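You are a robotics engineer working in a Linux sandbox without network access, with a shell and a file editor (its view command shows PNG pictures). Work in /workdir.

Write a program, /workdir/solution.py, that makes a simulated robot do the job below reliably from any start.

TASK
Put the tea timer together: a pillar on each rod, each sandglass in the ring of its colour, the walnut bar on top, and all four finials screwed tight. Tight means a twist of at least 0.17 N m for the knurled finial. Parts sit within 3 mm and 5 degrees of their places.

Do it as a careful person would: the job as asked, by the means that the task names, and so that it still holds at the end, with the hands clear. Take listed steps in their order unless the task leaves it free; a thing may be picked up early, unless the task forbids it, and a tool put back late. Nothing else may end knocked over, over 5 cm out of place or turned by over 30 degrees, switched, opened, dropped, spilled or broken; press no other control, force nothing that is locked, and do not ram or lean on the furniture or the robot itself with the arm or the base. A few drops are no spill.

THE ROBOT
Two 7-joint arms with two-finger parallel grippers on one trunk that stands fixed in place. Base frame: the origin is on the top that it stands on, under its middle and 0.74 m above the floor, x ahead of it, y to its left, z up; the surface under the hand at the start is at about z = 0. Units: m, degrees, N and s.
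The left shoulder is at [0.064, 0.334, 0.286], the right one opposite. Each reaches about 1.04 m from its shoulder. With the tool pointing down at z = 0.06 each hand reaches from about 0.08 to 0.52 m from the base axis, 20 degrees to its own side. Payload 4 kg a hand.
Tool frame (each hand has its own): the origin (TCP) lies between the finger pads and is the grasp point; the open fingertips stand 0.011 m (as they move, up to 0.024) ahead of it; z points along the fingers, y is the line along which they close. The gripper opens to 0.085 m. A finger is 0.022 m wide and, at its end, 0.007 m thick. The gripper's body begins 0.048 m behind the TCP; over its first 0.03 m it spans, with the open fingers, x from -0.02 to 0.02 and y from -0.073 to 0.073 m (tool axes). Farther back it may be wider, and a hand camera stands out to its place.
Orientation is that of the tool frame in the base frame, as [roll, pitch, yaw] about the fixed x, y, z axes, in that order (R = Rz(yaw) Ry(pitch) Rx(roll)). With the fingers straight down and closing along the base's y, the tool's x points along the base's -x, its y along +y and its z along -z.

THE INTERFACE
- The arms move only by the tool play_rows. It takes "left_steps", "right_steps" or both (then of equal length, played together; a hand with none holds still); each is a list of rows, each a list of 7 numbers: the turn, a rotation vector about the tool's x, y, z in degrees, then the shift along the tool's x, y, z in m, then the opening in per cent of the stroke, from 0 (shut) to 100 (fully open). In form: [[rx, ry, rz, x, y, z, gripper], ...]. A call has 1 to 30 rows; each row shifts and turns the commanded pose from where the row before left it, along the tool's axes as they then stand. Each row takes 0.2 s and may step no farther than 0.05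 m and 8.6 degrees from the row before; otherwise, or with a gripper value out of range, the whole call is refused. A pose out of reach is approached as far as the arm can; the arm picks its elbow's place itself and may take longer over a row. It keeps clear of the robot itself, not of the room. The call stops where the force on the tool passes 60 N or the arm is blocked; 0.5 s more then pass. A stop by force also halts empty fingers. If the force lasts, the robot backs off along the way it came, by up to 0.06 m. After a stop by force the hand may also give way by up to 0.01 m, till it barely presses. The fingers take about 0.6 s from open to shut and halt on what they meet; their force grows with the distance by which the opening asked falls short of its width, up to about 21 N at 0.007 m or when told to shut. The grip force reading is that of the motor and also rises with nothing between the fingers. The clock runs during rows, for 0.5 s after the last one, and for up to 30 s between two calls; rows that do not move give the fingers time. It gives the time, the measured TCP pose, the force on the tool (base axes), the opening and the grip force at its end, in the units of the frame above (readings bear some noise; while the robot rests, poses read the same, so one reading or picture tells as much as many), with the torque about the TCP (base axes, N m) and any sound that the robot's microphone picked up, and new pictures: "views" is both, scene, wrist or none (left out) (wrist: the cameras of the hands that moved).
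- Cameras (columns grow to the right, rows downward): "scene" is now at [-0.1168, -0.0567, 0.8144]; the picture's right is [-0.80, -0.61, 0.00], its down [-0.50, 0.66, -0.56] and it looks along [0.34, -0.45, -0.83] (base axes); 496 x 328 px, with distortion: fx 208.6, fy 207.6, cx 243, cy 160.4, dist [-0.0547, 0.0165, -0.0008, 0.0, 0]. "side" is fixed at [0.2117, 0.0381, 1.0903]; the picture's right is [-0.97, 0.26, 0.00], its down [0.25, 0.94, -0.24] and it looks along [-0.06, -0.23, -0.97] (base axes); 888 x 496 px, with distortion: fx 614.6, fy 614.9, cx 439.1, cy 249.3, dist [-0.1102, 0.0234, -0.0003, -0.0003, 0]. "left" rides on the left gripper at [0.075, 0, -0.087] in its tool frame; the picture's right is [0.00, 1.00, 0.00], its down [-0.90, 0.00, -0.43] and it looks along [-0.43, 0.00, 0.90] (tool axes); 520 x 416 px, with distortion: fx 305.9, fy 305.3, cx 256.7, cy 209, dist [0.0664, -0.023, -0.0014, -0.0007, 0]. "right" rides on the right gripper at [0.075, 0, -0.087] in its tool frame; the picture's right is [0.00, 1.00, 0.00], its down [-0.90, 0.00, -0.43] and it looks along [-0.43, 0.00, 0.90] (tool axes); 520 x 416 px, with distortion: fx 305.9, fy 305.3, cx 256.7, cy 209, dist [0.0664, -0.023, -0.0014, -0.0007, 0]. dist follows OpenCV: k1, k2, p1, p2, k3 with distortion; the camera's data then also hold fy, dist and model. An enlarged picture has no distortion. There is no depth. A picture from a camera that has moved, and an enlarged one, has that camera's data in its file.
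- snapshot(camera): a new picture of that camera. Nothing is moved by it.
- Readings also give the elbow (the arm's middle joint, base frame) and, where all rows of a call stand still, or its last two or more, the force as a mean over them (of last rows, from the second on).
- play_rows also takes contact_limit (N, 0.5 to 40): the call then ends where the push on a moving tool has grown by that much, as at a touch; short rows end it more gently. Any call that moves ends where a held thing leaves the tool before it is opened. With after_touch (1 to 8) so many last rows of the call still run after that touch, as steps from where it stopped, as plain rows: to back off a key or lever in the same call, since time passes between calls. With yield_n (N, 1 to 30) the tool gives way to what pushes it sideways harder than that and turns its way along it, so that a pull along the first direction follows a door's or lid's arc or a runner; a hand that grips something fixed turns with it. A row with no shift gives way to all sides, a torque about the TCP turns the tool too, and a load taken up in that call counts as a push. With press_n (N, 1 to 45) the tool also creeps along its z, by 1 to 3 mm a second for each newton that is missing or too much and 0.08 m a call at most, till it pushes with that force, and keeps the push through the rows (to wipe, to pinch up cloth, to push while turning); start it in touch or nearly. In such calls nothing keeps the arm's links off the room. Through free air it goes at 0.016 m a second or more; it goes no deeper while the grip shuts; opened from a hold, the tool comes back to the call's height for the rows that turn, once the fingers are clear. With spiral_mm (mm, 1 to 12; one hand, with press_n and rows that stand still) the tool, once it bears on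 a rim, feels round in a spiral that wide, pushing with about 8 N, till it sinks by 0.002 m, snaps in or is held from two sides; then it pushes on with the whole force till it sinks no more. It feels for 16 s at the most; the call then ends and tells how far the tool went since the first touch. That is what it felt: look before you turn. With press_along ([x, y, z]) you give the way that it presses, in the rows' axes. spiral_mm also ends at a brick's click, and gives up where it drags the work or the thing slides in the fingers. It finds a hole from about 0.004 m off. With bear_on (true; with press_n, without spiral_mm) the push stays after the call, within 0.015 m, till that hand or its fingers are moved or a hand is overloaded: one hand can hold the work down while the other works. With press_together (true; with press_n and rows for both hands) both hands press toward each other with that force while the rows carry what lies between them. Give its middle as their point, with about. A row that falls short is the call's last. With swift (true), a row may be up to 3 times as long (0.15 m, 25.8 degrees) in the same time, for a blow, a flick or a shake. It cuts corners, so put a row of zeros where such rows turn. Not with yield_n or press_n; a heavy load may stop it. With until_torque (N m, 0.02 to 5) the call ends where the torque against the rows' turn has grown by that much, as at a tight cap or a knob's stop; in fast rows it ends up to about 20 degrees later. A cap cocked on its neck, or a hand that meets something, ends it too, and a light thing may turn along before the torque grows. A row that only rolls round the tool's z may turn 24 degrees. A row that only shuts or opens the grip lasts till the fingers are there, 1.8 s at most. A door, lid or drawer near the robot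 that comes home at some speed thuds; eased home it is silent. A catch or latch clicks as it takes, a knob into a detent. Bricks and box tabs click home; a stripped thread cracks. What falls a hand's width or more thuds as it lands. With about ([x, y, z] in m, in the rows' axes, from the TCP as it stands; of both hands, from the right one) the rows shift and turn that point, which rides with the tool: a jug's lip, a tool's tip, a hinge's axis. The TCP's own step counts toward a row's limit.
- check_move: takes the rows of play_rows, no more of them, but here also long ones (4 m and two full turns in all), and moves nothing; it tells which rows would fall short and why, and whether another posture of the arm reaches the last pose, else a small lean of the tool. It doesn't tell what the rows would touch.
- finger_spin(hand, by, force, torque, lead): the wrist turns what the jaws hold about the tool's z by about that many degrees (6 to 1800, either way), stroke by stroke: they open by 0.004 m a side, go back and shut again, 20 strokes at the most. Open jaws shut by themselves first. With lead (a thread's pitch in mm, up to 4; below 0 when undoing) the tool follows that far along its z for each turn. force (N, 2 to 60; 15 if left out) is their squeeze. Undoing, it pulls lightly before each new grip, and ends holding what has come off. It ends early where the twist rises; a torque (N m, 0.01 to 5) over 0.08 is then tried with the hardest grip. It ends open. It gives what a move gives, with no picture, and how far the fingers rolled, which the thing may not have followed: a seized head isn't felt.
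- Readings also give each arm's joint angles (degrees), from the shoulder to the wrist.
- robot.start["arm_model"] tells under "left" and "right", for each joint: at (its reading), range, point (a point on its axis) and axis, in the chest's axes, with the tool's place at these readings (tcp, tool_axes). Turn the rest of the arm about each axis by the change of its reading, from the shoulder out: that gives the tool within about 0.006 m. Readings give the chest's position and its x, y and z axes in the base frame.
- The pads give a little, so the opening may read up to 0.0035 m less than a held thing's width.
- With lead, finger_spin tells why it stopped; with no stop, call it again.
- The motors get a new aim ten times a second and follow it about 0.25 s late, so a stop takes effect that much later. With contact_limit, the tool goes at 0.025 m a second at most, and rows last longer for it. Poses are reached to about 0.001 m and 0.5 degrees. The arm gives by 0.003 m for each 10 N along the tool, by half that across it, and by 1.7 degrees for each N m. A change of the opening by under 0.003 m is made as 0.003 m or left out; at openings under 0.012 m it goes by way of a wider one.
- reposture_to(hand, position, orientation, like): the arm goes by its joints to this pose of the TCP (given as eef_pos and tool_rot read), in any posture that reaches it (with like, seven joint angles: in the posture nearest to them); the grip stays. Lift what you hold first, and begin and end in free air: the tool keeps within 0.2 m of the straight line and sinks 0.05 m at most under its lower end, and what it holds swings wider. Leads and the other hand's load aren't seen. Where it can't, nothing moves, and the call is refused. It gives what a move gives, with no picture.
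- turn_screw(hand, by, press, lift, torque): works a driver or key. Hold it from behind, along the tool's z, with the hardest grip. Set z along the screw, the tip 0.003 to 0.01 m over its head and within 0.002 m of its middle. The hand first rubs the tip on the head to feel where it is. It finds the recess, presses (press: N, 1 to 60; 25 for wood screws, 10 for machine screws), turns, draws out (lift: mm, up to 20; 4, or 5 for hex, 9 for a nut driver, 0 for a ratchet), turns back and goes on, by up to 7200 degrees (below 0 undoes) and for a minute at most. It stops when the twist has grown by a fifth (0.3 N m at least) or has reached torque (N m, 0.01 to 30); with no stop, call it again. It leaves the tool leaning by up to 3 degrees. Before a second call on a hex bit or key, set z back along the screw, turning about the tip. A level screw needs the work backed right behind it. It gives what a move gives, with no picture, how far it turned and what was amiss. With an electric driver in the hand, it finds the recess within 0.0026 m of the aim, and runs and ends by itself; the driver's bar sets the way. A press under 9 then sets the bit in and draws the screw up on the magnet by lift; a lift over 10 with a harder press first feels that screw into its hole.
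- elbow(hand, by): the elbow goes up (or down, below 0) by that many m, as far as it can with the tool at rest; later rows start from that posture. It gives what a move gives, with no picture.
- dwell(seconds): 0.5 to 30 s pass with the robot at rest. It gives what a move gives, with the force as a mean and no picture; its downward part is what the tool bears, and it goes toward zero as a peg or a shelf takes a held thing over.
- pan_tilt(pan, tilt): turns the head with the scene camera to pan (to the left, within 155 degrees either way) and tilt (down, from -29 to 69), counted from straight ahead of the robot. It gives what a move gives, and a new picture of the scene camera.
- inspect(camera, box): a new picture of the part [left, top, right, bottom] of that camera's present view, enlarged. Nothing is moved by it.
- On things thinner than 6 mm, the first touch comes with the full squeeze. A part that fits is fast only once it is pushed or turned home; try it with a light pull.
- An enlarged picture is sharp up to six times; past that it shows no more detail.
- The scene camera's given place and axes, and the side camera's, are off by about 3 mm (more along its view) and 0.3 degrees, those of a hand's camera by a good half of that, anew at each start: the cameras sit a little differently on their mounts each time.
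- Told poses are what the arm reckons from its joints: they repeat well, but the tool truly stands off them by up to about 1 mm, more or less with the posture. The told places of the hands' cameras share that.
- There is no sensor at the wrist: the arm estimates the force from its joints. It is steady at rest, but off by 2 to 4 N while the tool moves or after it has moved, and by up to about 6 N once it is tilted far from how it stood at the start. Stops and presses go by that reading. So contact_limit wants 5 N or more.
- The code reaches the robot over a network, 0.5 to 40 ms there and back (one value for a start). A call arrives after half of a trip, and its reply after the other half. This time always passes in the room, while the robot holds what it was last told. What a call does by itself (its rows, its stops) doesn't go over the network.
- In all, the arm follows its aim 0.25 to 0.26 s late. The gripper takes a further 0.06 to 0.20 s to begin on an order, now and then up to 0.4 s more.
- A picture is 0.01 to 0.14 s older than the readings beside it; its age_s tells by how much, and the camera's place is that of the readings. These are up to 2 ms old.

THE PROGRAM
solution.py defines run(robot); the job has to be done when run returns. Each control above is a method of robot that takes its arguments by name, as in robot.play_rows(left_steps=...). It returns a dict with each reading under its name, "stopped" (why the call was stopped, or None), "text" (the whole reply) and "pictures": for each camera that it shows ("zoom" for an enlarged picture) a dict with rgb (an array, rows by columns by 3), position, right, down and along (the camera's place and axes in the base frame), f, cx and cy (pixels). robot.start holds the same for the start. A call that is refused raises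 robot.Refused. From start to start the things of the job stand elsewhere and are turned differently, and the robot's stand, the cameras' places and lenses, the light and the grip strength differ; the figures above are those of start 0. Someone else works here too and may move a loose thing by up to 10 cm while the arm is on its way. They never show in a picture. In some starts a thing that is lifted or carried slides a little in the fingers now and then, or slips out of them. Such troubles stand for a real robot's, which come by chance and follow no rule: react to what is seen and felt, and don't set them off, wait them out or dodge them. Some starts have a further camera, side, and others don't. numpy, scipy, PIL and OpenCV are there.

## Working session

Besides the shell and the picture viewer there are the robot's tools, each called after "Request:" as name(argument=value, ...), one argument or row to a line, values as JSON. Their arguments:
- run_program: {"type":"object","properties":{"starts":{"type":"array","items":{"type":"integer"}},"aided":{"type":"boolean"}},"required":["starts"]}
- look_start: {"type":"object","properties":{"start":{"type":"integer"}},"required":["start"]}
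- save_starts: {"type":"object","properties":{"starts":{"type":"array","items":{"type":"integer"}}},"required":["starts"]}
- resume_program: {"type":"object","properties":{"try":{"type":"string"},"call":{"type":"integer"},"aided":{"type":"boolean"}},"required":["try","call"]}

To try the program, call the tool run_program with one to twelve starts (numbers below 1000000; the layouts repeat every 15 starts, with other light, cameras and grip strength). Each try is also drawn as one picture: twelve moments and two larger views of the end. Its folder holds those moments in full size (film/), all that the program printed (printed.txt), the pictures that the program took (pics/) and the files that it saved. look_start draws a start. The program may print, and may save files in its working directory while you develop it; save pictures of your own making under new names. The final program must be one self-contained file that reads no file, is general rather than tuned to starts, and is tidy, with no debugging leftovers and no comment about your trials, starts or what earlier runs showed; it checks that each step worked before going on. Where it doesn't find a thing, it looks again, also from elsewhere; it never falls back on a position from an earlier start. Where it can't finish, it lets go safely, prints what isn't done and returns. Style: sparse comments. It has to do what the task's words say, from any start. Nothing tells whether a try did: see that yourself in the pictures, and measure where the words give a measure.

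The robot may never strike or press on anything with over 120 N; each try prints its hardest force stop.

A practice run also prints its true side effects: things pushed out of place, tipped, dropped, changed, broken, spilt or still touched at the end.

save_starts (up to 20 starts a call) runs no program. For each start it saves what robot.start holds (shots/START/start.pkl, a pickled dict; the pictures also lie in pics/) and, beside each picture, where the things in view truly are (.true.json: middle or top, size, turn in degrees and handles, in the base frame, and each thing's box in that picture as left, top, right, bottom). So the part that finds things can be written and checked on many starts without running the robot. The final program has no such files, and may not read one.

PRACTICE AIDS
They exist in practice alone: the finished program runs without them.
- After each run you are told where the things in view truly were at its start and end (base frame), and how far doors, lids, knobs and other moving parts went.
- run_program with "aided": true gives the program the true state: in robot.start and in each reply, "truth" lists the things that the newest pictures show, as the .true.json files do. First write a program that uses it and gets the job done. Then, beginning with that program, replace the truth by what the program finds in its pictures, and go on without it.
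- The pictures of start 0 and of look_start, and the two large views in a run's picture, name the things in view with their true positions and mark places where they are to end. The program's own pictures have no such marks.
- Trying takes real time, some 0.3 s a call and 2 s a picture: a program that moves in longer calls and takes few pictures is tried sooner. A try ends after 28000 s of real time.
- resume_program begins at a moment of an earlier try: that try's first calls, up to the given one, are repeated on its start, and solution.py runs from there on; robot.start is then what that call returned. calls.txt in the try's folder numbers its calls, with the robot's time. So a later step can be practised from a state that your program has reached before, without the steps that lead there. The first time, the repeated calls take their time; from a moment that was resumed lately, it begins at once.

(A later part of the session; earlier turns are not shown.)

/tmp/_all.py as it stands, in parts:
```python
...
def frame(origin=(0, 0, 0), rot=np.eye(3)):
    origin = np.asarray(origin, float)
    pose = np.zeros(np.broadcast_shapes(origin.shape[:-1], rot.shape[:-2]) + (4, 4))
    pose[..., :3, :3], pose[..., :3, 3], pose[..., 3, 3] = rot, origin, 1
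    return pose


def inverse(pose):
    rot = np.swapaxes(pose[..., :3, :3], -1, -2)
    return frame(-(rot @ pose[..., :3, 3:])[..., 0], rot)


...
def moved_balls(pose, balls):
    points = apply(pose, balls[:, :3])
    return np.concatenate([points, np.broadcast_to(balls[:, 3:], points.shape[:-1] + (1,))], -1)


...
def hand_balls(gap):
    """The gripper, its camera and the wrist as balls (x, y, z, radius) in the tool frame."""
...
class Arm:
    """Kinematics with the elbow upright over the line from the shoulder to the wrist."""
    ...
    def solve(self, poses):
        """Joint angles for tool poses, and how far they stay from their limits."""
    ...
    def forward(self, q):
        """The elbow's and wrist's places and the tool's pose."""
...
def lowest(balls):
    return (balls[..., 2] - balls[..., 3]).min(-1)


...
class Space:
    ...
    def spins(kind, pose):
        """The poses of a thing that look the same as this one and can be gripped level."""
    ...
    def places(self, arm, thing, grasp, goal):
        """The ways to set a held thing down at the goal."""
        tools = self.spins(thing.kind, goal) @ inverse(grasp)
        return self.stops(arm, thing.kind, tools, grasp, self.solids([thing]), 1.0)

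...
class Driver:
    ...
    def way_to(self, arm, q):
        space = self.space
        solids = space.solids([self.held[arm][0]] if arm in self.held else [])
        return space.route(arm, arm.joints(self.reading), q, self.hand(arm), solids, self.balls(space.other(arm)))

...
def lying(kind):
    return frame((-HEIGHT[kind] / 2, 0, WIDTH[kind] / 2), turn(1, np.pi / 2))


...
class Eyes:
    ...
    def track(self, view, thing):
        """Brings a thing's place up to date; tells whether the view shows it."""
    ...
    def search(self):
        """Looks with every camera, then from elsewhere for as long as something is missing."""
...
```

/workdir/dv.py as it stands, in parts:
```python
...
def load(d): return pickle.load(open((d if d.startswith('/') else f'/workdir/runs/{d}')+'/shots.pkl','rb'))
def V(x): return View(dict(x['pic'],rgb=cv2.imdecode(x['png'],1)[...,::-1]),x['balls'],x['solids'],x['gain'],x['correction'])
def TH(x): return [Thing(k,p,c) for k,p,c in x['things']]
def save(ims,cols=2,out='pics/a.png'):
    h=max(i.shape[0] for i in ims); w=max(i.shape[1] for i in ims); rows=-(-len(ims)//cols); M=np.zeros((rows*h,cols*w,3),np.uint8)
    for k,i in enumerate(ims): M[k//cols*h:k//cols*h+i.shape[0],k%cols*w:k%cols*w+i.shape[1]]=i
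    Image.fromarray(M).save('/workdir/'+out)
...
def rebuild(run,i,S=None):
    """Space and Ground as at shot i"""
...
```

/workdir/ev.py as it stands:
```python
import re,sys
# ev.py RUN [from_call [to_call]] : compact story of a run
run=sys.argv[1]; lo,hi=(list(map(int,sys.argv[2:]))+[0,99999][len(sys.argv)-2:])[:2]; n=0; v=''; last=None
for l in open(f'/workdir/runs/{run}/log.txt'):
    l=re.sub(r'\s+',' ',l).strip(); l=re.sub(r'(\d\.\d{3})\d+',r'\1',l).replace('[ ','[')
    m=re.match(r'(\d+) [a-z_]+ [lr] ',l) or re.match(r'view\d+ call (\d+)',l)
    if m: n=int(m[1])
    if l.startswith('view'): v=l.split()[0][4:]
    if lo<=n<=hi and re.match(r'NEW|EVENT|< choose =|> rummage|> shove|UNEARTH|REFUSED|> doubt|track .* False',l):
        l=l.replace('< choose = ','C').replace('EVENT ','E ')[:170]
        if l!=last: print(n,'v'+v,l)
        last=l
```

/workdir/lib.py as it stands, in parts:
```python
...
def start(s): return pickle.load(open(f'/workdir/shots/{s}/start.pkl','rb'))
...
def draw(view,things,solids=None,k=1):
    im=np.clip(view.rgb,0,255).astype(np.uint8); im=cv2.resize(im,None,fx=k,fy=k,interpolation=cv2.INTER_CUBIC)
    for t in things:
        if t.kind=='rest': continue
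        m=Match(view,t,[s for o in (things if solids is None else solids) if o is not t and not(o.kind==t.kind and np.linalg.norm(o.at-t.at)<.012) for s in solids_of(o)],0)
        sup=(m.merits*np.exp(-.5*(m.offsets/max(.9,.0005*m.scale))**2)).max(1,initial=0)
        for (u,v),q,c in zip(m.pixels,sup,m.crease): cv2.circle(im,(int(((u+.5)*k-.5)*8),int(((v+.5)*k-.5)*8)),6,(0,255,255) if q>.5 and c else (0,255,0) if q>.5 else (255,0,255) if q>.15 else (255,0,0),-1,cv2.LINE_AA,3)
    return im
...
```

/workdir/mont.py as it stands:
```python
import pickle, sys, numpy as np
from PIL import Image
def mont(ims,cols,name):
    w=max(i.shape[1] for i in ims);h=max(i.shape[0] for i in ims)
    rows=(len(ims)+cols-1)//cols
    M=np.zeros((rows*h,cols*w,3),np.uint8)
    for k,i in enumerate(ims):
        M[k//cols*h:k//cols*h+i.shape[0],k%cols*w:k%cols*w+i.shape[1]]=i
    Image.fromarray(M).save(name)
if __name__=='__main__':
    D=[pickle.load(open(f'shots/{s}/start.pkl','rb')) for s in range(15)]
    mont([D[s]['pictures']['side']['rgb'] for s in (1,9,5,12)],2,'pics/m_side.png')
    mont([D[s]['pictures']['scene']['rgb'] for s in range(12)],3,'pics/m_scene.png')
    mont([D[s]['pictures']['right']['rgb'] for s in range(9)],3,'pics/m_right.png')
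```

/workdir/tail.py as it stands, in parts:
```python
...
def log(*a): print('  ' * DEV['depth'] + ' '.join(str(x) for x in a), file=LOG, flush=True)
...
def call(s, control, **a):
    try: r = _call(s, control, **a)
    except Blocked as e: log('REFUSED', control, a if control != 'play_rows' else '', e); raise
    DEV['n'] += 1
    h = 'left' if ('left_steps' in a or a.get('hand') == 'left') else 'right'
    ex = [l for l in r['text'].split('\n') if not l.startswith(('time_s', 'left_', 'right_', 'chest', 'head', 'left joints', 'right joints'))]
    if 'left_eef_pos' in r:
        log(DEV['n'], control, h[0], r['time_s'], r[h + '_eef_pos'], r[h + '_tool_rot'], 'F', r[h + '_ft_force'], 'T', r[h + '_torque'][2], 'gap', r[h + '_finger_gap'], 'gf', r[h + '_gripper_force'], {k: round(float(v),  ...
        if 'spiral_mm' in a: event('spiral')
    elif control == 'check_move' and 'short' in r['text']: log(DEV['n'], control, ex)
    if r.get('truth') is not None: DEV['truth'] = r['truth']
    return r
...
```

View /workdir/pics/a.png

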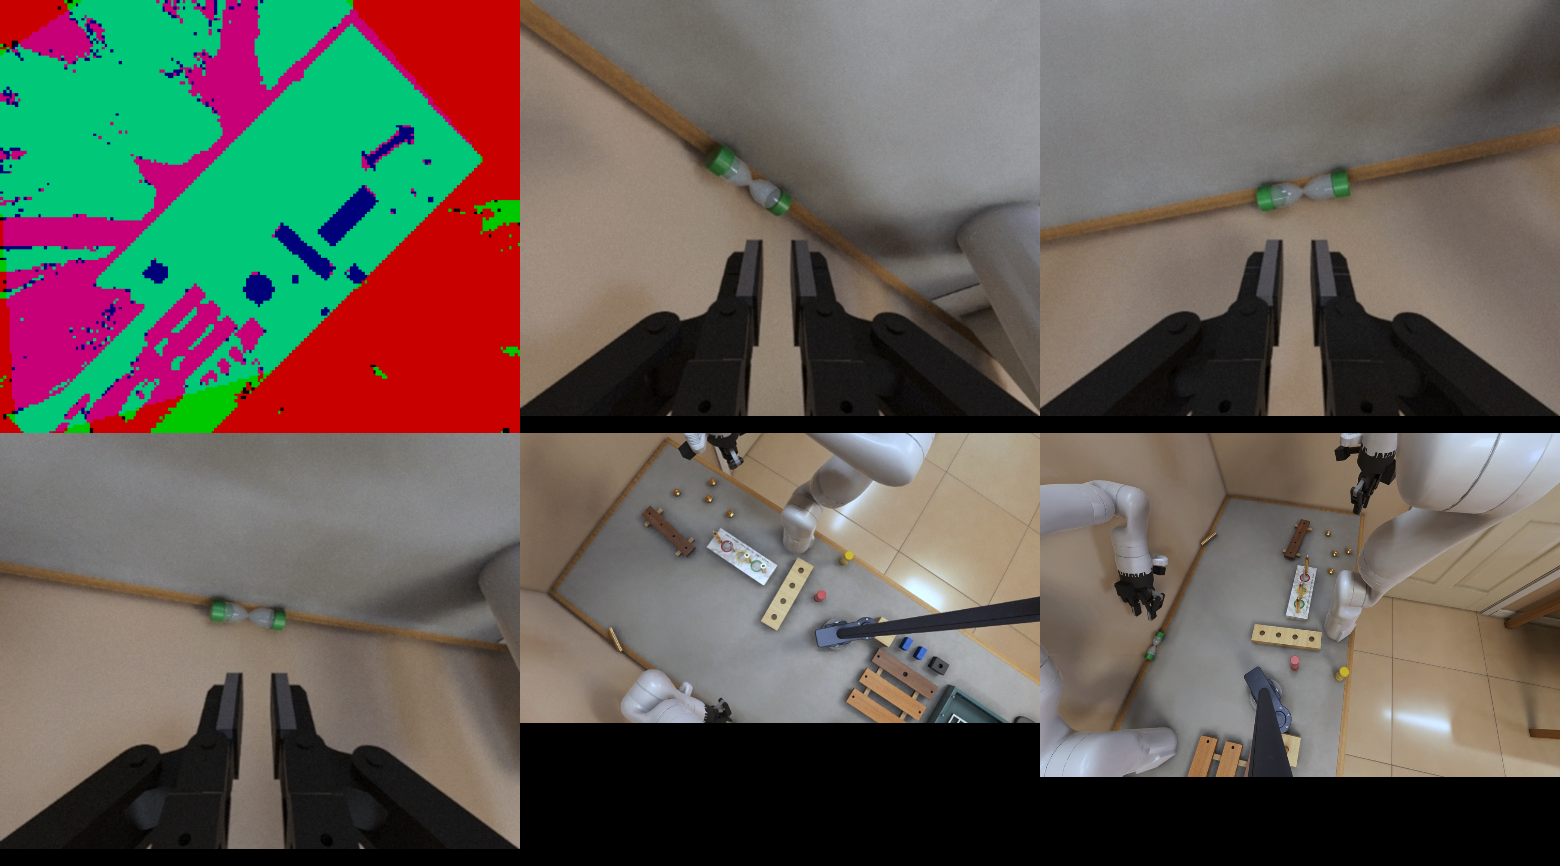

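```bash
cd /workdir; for a in "43 380 690" "44 560" "47 520" ; do set -- $a; echo == $1; python3 ev.py 024_start$1 $2 $3 | grep -v "rummage\| no sc\|slipped" | cut -c1-135 | head -22; done
```

```text
== 43
395 v105 UNEARTH red sandglass [103, 104, 105] [0.171 0.015 0. ] YES sc 0.55 tilt 72 true [0.229, 0.015, 0.027] tilt 107 yaw 72.0 err [
397 v106 C(<red sandglass [0.274 0.012 0.013 ] tilt 71.6 yaw -125.4 sc 0.55/1.00>, plan(right,cost 3.7,lean 22), None, [0.341 0.283 0.0
407 v109 E gauge red sandglass True [2. -0.1 -4.8] [0. -3. -0.]
407 v109 E Trouble the red sandglass could not be brought over its place
429 v114 C(<red sandglass [-0.142 -0.089 0.326] tilt 46.9 yaw 130.4 sc 0.55/1.00>, plan(left,cost 4.5,lean 17), slot(glass,0.06), None)
445 v115 track red sandglass False sc 0.00/0.00 at [0.315 -0.025 0.295] d [0. 0. 0.] tilt 47.1
445 v115 > doubt(<red sandglass [0.315 -0.025 0.295] tilt 47.1 yaw 50.1 sc 0.55/1.00>, view115)
453 v116 track red sandglass False sc 0.00/0.00 at [0.06 0.067 0.295] d [0. 0. 0.] tilt 47.3
495 v131 UNEARTH red sandglass [129, 130, 131] [0.136 0.174 -0. ] no None true [0.16, 0.065, 0.065] tilt 180 yaw -53.0 err [-24. 109. -
498 v132 UNEARTH red sandglass [129, 130, 131, 132] [0.136 0.174 -0. ] no None true [0.16, 0.065, 0.065] tilt 180 yaw -53.0 err [-24. 1
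505 v135 UNEARTH red sandglass [133, 134, 135] [0.198 -0.272 0. ] no None true [0.16, 0.005, 0.065] tilt 0 yaw 67.0 err [38. -277. -65.
510 v136 UNEARTH red sandglass [133, 134, 135, 136] [0.198 -0.272 0. ] no None true [0.16, 0.005, 0.065] tilt 0 yaw 67.0 err [38. -277.
525 v142 UNEARTH red sandglass [141, 142] [0.6 -0.14 0. ] no None true [0.16, 0.005, 0.065] tilt 0 yaw 67.0 err [440. -145. -65.]
532 v145 UNEARTH red sandglass [143, 144, 145] [0.33 0.55 0. ] no None true [0.16, 0.065, 0.065] tilt 180 yaw -53.0 err [170. 485. -65.
534 v146 UNEARTH red sandglass [143, 144, 145, 146] [0.33 0.55 0. ] no None true [0.16, 0.065, 0.065] tilt 180 yaw -53.0 err [170. 485.
545 v149 UNEARTH red sandglass [147, 148, 149] [0.1 -0.38 0. ] no None true [0.16, 0.005, 0.065] tilt 0 yaw 67.0 err [-60. -385. -65.]
549 v150 UNEARTH red sandglass [147, 148, 149, 150] [0.1 -0.38 0. ] no None true [0.16, 0.005, 0.065] tilt 0 yaw 67.0 err [-60. -385. -
562 v155 UNEARTH red sandglass [153, 154, 155] [0.2 -0.39 0. ] no None true [0.16, 0.005, 0.065] tilt 0 yaw 67.0 err [40. -395. -65.]
565 v156 UNEARTH red sandglass [153, 154, 155, 156] [0.2 -0.39 0. ] no None true [0.16, 0.005, 0.065] tilt 0 yaw 67.0 err [40. -395. -6
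600 v171 UNEARTH red sandglass [169, 170, 171] [0.135 0.174 -0. ] no None true [0.16, 0.065, 0.065] tilt 180 yaw -53.0 err [-25. 109. -
603 v172 UNEARTH red sandglass [169, 170, 171, 172] [0.135 0.174 -0. ] no None true [0.16, 0.065, 0.065] tilt 180 yaw -53.0 err [-25. 1
610 v175 UNEARTH red sandglass [173, 174, 175] [0.198 -0.272 0. ] no None true [0.16, 0.005, 0.065] tilt 0 yaw 67.0 err [38. -277. -65.
== 44
566 v153 E jam finial 3.2
571 v154 E jam finial 2.5
572 v154 E spiral
576 v155 C(<finial [0.312 -0.614 0. ] tilt 0.0 yaw 0.0 sc 0.79/1.00>, plan(right,cost 1.8,lean 0), slot(finial,0.03), None) [2.6s]
602 v162 C(<finial [0.331 -0.498 -0. ] tilt 0.0 yaw 0.0 sc 0.68/1.00>, plan(right,cost 1.8,lean 10), slot(finial,-0.03), None) [1.3s]
629 v169 C(<finial [0.261 -0.516 0. ] tilt 0.0 yaw -0.0 sc 0.67/1.00>, plan(right,cost 2.1,lean 20), slot(finial,-0.09), None)
644 v172 E INJECT finial 0.56 [0.19 -0.3 0.18]
665 v179 UNEARTH finial [177, 178, 179] [0.149 -0.353 0.013] YES sc 0.62 tilt 122 true [0.145, -0.345, 0.011] tilt 122 yaw 135.0 err [1
665 v179 > shove(<finial [0.140 -0.355 0.017] tilt 122.0 yaw -112.9 sc 0.62/1.00>)
693 v186 UNEARTH finial [184, 185, 186] [0.141 -0.335 0.013] YES sc 0.67 tilt 122 true [0.137, -0.328, 0.011] tilt 122 yaw 173.0 err [-
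693 v186 > shove(<finial [0.139 -0.339 0.017] tilt 122.0 yaw -77.4 sc 0.67/1.00>)
724 v193 UNEARTH finial [191, 192, 193] [0.14 -0.316 0.013] YES sc 0.67 tilt 122 true [0.135, -0.309, 0.011] tilt 122 yaw 174.0 err [0.
724 v193 > shove(<finial [0.14 -0.319 0.017] tilt 122.0 yaw -63.9 sc 0.67/1.00>)
756 v200 UNEARTH finial [198, 199, 200] [0.132 -0.296 0.013] YES sc 0.64 tilt 122 true [0.124, -0.29, 0.011] tilt 122 yaw 173.0 err [-0
756 v200 > shove(<finial [0.131 -0.298 0.017] tilt 122.0 yaw -60.5 sc 0.64/1.00>)
769 v204 > shove(<finial [0.131 -0.298 0.017] tilt 122.0 yaw -60.1 sc 0.64/1.00>)
769 v204 E GIVEUP no way was found to bring a finial to its place
== 47
525 v147 C(<red sandglass [0.339 0.046 0.014 ] tilt 90.0 yaw -28.6 sc 0.56/1.00>, plan(left,cost 2.8,lean 0), None, [0.219 0.125 0.014 
532 v149 track red sandglass False sc 0.26/0.93 at [0.340 0.045 0.014 ] d [0. 0. 0.] tilt 90.0
533 v149 C(<red sandglass [0.340 0.045 0.014 ] tilt 90.0 yaw -33.7 sc 0.56/1.00>, plan(right,cost 3.0,lean 0), None, [0.219 0.125 0.014
539 v150 track red sandglass False sc 0.32/1.00 at [0.340 0.045 0.014 ] d [0. 0. 0.] tilt 90.0
539 v150 > doubt(<red sandglass [0.340 0.045 0.014 ] tilt 90.0 yaw -33.7 sc 0.56/1.00>, view150)
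541 v151 track red sandglass False sc 0.08/1.00 at [0.340 0.045 0.014 ] d [0. 0. 0.] tilt 90.0
542 v152 track finial False sc 0.04/0.74 at [0.261 -0.518 -0. ] d [0. 0. 0.] tilt 0.0
562 v158 UNEARTH red sandglass [156, 157, 158] [0.381 0.016 0.014] YES sc 0.67 tilt 90 true [0.309, 0.066, 0.014] tilt 90 yaw -125.0 er
562 v158 C(<red sandglass [0.269 0.093 0.014 ] tilt 90.0 yaw 55.0 sc 0.67/1.00>, plan(right,cost 1.4,lean 50), slot(glass,0.06), None)
590 v166 C(<walnut bar [0.374 -0.184 -0. ] tilt 0.0 yaw 139.9 sc 0.77/1.00>, plan(left,cost 0.4,lean 0), slot(bar,0), None)
603 v168 E INJECT walnut bar lift [0.37 -0.19 0.18]
624 v175 UNEARTH walnut bar [173, 174, 175] [0.374 -0.179 0.006] YES sc 0.74 tilt 0 true [0.376, -0.186, 0.007] tilt 0 yaw -41.0 err [-
628 v177 C(<walnut bar [0.374 -0.185 0. ] tilt 0.0 yaw -41.2 sc 0.74/0.96>, plan(left,cost 0.4,lean 0), slot(bar,0), None)
656 v184 C(<finial [0.457 -0.562 -0. ] tilt 0.0 yaw 0.0 sc 0.74/1.00>, plan(right,cost 1.6,lean 0), slot(finial,0.09), None) [4.3s]
670 v187 E INJECT finial 0.01 [0.43 -0.51 0.18]
691 v194 UNEARTH finial [192, 193, 194] [0.295 -0.468 0.013] YES sc 0.65 tilt 0 true [0.297, -0.477, 0.013] tilt 0 yaw -77.0 err [-1. 0
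691 v194 C(<finial [0.330 -0.538 -0. ] tilt 0.0 yaw -0.0 sc 0.75/1.00>, plan(right,cost 1.7,lean 0), slot(finial,0.09), None) [4.1s]
714 v201 C(<finial [0.261 -0.517 -0. ] tilt 0.0 yaw -0.0 sc 0.76/1.00>, plan(right,cost 1.8,lean 10), slot(finial,0.03), None) [2.9s]
728 v203 E INJECT finial lift [0.26 -0.52 0.19]
748 v210 UNEARTH finial [208, 209, 210] [0.395 -0.662 0.013] YES sc 0.64 tilt 0 true [0.387, -0.655, 0.013] tilt 0 yaw -47.0 err [-0. 1
748 v210 C(<finial [0.297 -0.476 -0. ] tilt 0.0 yaw 1.9 sc 0.65/1.00>, plan(right,cost 1.8,lean 10), slot(finial,-0.03), None) [1.9s]
770 v217 C(<finial [0.386 -0.654 0. ] tilt 0.0 yaw 3.9 sc 0.64/1.00>, plan(right,cost 1.9,lean 0), slot(finial,0.03), None) [1.6s]
```

```bash
cd /workdir && cat > lg.py <<'E'
import re,sys
# lg.py RUN from to [regex-exclude] : compact raw log
run,lo,hi=sys.argv[1],int(sys.argv[2]),int(sys.argv[3]); n=0; ex=sys.argv[4] if len(sys.argv)>4 else r'^track.*True|^missing|^view|look_at|^< way_to.*= \('
for l in open(f'/workdir/runs/{run}/log.txt'):
    l=re.sub(r'\s+',' ',l).strip(); l=re.sub(r'(\d\.\d{3})\d+',r'\1',l).replace('[ ','[')
    m=re.match(r'(\d+) [a-z_]+ [lr] ',l) or re.match(r'view\d+ call (\d+)',l)
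    if m: n=int(m[1])
    if lo<=n<=hi and not re.search(ex,l): print(re.sub(r' T \S+| gf \S+|, ',' ',l).replace('play_rows','P').replace('reposture_to','R')[:135])
E
python3 lg.py 024_start43 407 450 '^track.*True|^missing|^view|look_at' | head -70; echo; python3 lg.py 024_start47 792 807 | head -20; grep -A9 "view22[45]" runs/024_start47/log.txt | grep finial | cut -c1-120
```

```text
gauge red sandglass True sc 0.66/0.25 foot [4.9 -0.1 16.3] d [2. -0.1 -4.8] rot [0. -2.8 -0. ]
EVENT gauge red sandglass True [2. -0.1 -4.8] [0. -3. -0.]
< take = True
> put(right None [0.341 0.283 0.014 ])
< put raised Trouble('the red sandglass could not be brought over its place')
EVENT Trouble the red sandglass could not be brought over its place
> recover(the red sandglass could not be brought over its place)
> let_go()
> put(right None [0.3 -0.06 0. ])
< put raised Trouble('the red sandglass could not be brought over its place')
EVENT Trouble the red sandglass could not be brought over its place
> put(right None [0.252 -0.06 0.014 ])
< put raised Trouble('the red sandglass could not be brought over its place')
EVENT Trouble the red sandglass could not be brought over its place
> put(right None [0.3 -0.1 0. ])
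< put raised Trouble('the red sandglass could not be brought over its place')
EVENT Trouble the red sandglass could not be brought over its place
> put(right None [0.335 -0.132 0.014 ])
< put raised Trouble('the red sandglass could not be brought over its place')
EVENT Trouble the red sandglass could not be brought over its place
> put(right None [0.38 -0.1 0. ])
< put raised Trouble('the red sandglass could not be brought over its place')
EVENT Trouble the red sandglass could not be brought over its place
> put(right None [0.375 -0.052 0.014 ])
< put raised Trouble('the red sandglass could not be brought over its place')
EVENT Trouble the red sandglass could not be brought over its place
> put(right None [0.34 -0.14 0. ])
< put raised Trouble('the red sandglass could not be brought over its place')
EVENT Trouble the red sandglass could not be brought over its place
> put(right None [0.311 -0.177 0.014 ])
< put raised Trouble('the red sandglass could not be brought over its place')
EVENT Trouble the red sandglass could not be brought over its place
> put(right None [0.42 -0.1 0. ])
< put raised Trouble('the red sandglass could not be brought over its place')
EVENT Trouble the red sandglass could not be brought over its place
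> put(right None [0.466 -0.091 0.014 ])
< put raised Trouble('the red sandglass could not be brought over its place')
EVENT Trouble the red sandglass could not be brought over its place
> put(right None [0.34 -0.18 0. ])
< put raised Trouble('the red sandglass could not be brought over its place')
EVENT Trouble the red sandglass could not be brought over its place
> put(right None [0.299 -0.154 0.014 ])
< put raised Trouble('the red sandglass could not be brought over its place')
EVENT Trouble the red sandglass could not be brought over its place
> put(right None [0.46 -0.1 0. ])
< put raised Trouble('the red sandglass could not be brought over its place')
EVENT Trouble the red sandglass could not be brought over its place
> put(right None [0.472 -0.145 0.014 ])
< put raised Trouble('the red sandglass could not be brought over its place')
EVENT Trouble the red sandglass could not be brought over its place
> put(right None [0.38 -0.18 0. ])
< put raised Trouble('the red sandglass could not be brought over its place')
EVENT Trouble the red sandglass could not be brought over its place
> put(right None [0.401 -0.137 0.014 ])
< put raised Trouble('the red sandglass could not be brought over its place')
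EVENT Trouble the red sandglass could not be brought over its place
> let_go()
> put(right None [0.3 -0.06 0. ])
< put raised Trouble('the red sandglass could not be brought over its place')
EVENT Trouble the red sandglass could not be brought over its place
> put(right None [0.252 -0.06 0.014 ])
< put raised Trouble('the red sandglass could not be brought over its place')
EVENT Trouble the red sandglass could not be brought over its place
> put(right None [0.3 -0.1 0. ])
< put raised Trouble('the red sandglass could not be brought over its place')
EVENT Trouble the red sandglass could not be brought over its place
> put(right None [0.335 -0.132 0.014 ])
< put raised Trouble('the red sandglass could not be brought over its place')
EVENT Trouble the red sandglass could not be brought over its place
> put(right None [0.38 -0.1 0. ])

792 P r 1387.4 [0.270 -0.326 0.183] [179.8 -0.3 -52.6] F [-0.3 -2.3 -0.8]  gap 0.037  ['hardest press of base trunk or arm so far: 31 N
> confirm((slot(finial,0.03)) view224)
> choose((<finial [-0.371 0.581 -0. ] tilt 0.0 yaw 0.0 sc 0.74/1.00>) (slot(finial,-0.09)))
< choose = (<finial [-0.371 0.581 -0. ] tilt 0.0 yaw 0.0 sc 0.74/1.00> plan(left,cost 1.9,lean 0) slot(finial,-0.09) None)
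> take(<finial [-0.371 0.581 -0. ] tilt 0.0 yaw 0.0 sc 0.74/1.00> plan(left,cost 1.9,lean 0))
794 P l 1389.7 [0.387 -0.059 0.304] [180.0 0.0 -50.0] F [0.9 0.1 -0.4]  gap 0.037  ['hardest press of base trunk or arm so far: 31 N' '
> approach(left stop([-0.371 0.582 0.026],cost 0.1))
< way_to(left [2.613 0.557 0. 1.510 -0. 1.073 0.256]) = None [2.5s]
> park(right [..] [..])
795 R r 1394.1 [0.303 -0.373 0.277] [-179.8 0.0 -63.0] F [-0.8 -0.6 -0.2]  gap 0.037  ['hardest press of base trunk or arm so far: 31 N
< park = True
< way_to(left [2.613 0.557 0. 1.510 -0. 1.073 0.256]) = None [2.3s]
< approach raised Blocked('the left arm has no clear way')
EVENT Blocked the left arm has no clear way
< take raised Blocked('the left arm has no clear way')
> recover(the left arm has no clear way)
> let_go()
> choose((<finial [-0.371 0.581 -0. ] tilt 0.0 yaw 0.0 sc 0.74/1.00>) (slot(finial,-0.09)))
< choose = (<finial [-0.371 0.581 -0. ] tilt 0.0 yaw 0.0 sc 0.74/1.00> plan(left,cost 1.9,lean 0) slot(finial,-0.09) None)
> take(<finial [-0.371 0.581 -0. ] tilt 0.0 yaw 0.0 sc 0.74/1.00> plan(left,cost 1.9,lean 0))
  > confirm((slot(finial,0.03)), view224)
> choose((<finial [-0.371   0.5817 -0.    ] tilt 0.0 yaw 0.0 sc 0.74/1.00>), (slot(finial,-0.09)))
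< choose = (<finial [-0.371   0.5817 -0.    ] tilt 0.0 yaw 0.0 sc 0.74/1.00>, plan(left,cost 1.9,lean 0), slot(finial,-0
> take(<finial [-0.371   0.5817 -0.    ] tilt 0.0 yaw 0.0 sc 0.74/1.00>, plan(left,cost 1.9,lean 0))Exception ignored on flushing sys.stdout:
BrokenPipeError: [Errno 32] Broken pipe
```

```bash
cd /workdir && for r in runs/02[34]_start*; do grep -m1 -B2 "hardest press" $r/log.txt | sed 's/  */ /g' | cut -c1-400 | sed "s|^|${r:5} |"; done; python3 ev.py 024_start47 0 30 | grep finial; grep -h "track finial.*\[-0.37" runs/024_start47/log.txt | cut -c1-60 | sort | uniq -c | head
```

```text
024_start47  EVENT gauge red sandglass True [ 4.6 0.1 -6.7] [-0. -4. 0.]
024_start47  > insert(left, , 0.0000)
024_start47  498 play_rows l 926.2 [0.3587, -0.0063, 0.0747] [180.0, -42.8, -45.8] F [-4.7, -3.9, 0.9] T 0.21 gap 0.0272 gf 37.5 {'contact_limit': 12.0} ['the left upper arm leant on something, up to 35 N', 'hardest press of base, trunk or arm so far: 31 N', 'stops so far: 1', 'stopped in row 13 (left hand): the arm was blocked (upper arm on something outside); the commanded pose is now the measured one'] 
1 v0 NEW <finial [0.268 -0.524 -0. ] tilt 0.0 yaw -0.0 sc 0.76/1.00>
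1 v0 NEW <finial [0.303 -0.483 -0. ] tilt 0.0 yaw -0.0 sc 0.75/1.00>
1 v0 NEW <finial [-0.371 0.581 -0. ] tilt 0.0 yaw 0.0 sc 0.74/1.00>
1 v0 NEW <finial [0.337 -0.545 -0. ] tilt 0.0 yaw 0.0 sc 0.74/1.00>
13 v3 E moved finial [0.338 -0.545 -0. ] [0.12 -0.018 -0. ]
18 v4 E moved finial [0.304 -0.483 -0. ] [0.027 -0.057 -0. ]
      1       track finial True sc 0.74/1.00 at [-0.371   0.5817 -0.
      5     track finial True sc 0.73/1.00 at [-0.371   0.5817 -0.  
      3     track finial True sc 0.74/1.00 at [-0.371   0.5817 -0.  
      2     track finial True sc 0.75/1.00 at [-0.371   0.5817 -0.  
```

```bash
cd /workdir && cat > t26.py <<'E'
from dv import *
S=load('024_start43'); sp,g=rebuild('024_start43',110,S); R=sp.arms[1]
for i in (109,110):
    k,c,grasp=S[i]['held']['right']; print(grasp.round(3)); t=[t for t in sp.things if t.name=='red sandglass'][0]
    goal=frame((.38,-.1,0))@lying('glass'); tools=sp.spins('glass',goal)@inverse(grasp)
    print(tools[:,2,2],lowest(moved_balls(tools,hand_balls(.04))),len(sp.places(R,t,grasp,goal)))
save([draw(V(S[i]),TH(S[i])) for i in (107,108,109)],3)
E
python3 t26.py
```

```text
[[ 0.644 -0.003 -0.765  0.003]
 [-0.005 -1.     0.     0.   ]
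 [-0.765  0.004 -0.644  0.021]
 [ 0.     0.     0.     1.   ]]
[ 0.7651 -0.7651] [-0.2412  0.0051] 0
[[ 0.68  -0.004 -0.733  0.005]
 [-0.005 -1.     0.    -0.   ]
 [-0.733  0.004 -0.68   0.016]
 [ 0.     0.     0.     1.   ]]
[ 0.733 -0.733] [-0.2272 -0.0002] 0
```

```bash
cd /workdir && grep -E "^ *(49[0-9]|50[0-6]) (reposture|play)" runs/024_start47/log.txt | sed 's/  */ /g; s/F \[.*gf [0-9.]*//; s/\[.hardest[^]]*\]//' | cut -c1-200; ls runs/024_start47 | head; sed -n 498,500p runs/024_start47/calls.txt | cut -c1-200; ls runs/024_start47/pics | head -3; python3 - <<'E'
import re,glob,numpy as np
from lib import *
# swivel at the first posture of routes (after play_rows)
st=start(0); L,R=[Arm(h,st) for h in('left','right')]; out=[]
for f in glob.glob('runs/02[34]*/log.txt'):
    for l in open(f):
        m=re.search(r'way_to\((\w+), \[[^]]*\]\) = \(\[([^]]*)\]',l)
        if m:
            a=L if m[1]=='left' else R; q=np.array(m[2].split(),float); e,w,t=a.forward(q); e0=a.forward(a.solve(t)[0])[0]; out.append((np.linalg.norm(e-e0),f[5:16],m[1],np.degrees(q).round()))
out.sort(key=lambda x:-x[0]); print(len(out),np.percentile([o[0] for o in out],[50,75,90,95]).round(3))
for o in out[:14]: print(round(o[0],3),*o[1:])
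E
```

```text
 490 play_rows l 910.8 [0.2303, -0.4208, 0.0315] [179.8, -20.3, -130.1]  
 491 play_rows l 913.1 [0.2505, -0.3988, 0.1855] [179.9, -20.5, -130.6]  
 493 reposture_to l 915.8 [0.3248, -0.3431, 0.1884] [-178.2, -24.9, -101.8]  [61.1, 48.3, -3.2, 59.8, -14.7, 52.1, 45.7]
 494 reposture_to l 918.2 [0.3715, -0.2015, 0.1859] [-177.6, -31.2, -73.1]  [55.5, 30.6, -1.2, 98.5, -16.0, 21.0, 29.5]
 495 reposture_to l 920.6 [0.3624, -0.0021, 0.1865] [-179.8, -40.0, -45.1]  [50.4, 12.9, 0.9, 137.2, -15.9, -10.4, 12.1]
 498 play_rows l 926.2 [0.3587, -0.0063, 0.0747] [180.0, -42.8, -45.8]  {'contact_limit': 12.0} ['the left upper arm leant on something, up to 35 N', 'hardest press of base, trunk or arm so far: 31 N'
 499 play_rows l 931.1 [0.3588, -0.0061, 0.1838] [-180.0, -42.9, -45.9]  {'contact_limit': 15.0} ['the left upper arm leant on something, up to 22 N', 'hardest press of base, trunk or arm so far: 31 N
 500 reposture_to l 933.6 [0.4061, 0.003, 0.1836] [-179.9, -44.4, -32.8]   [52.0, 17.6, 0.4, 136.2, -39.1, -21.0, 23.4]
 503 play_rows l 940.5 [0.4063, 0.0025, 0.0309] [-179.9, -44.1, -32.8]  {'contact_limit': 12.0}  
 505 play_rows l 941.5 [0.4053, 0.0033, 0.03] [179.8, -46.6, -32.6]  {'contact_limit': 12.0}  
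 506 play_rows l 942.2 [0.4054, 0.0034, 0.0297] [179.8, -46.6, -32.5]   
calls.txt
film
film.png
log.txt
pics
printed.txt
shots.pkl
solution.py
498 926.2 s play_rows
499 931.1 s play_rows
500 933.6 s reposture_to
000_left.json
000_left.png
000_right.json
399 [0.003 0.004 0.007 0.012]
0.181 023_start31 left [-26.  33. -71. 109.  36.  64.  43.]
0.146 023_start38 left [-30.  29. -63. 108.  29.  61.  50.]
0.145 023_start41 left [-29.  28. -63. 109.  29.  61.  50.]
0.138 023_start39 left [-52.  44. -51.  79.  34.  73. -16.]
0.136 023_start41 left [-41.  33. -54.  98.  29.  64.  53.]
0.134 023_start38 left [-41.  32. -54.  99.  29.  64.  53.]
0.118 023_start36 left [-58.  61. -58.  45.  48.  91.  30.]
0.116 023_start31 left [  5.  17. -84. 126.  21.  54.  56.]
0.102 023_start32 left [-59.  58. -50.  45.  41.  89.  32.]
0.101 023_start30 left [-60.  58. -50.  45.  41.  89.  32.]
0.101 023_start37 left [-59.  58. -49.  45.  40.  89.  33.]
0.098 023_start33 left [-60.  58. -48.  45.  39.  88.  33.]
0.076 023_start38 left [   5.   24.   41.   75.  -16.   86. -136.]
0.039 024_start43 left [  -0.   13.   32.   94.   -7.   76. -147.]
```

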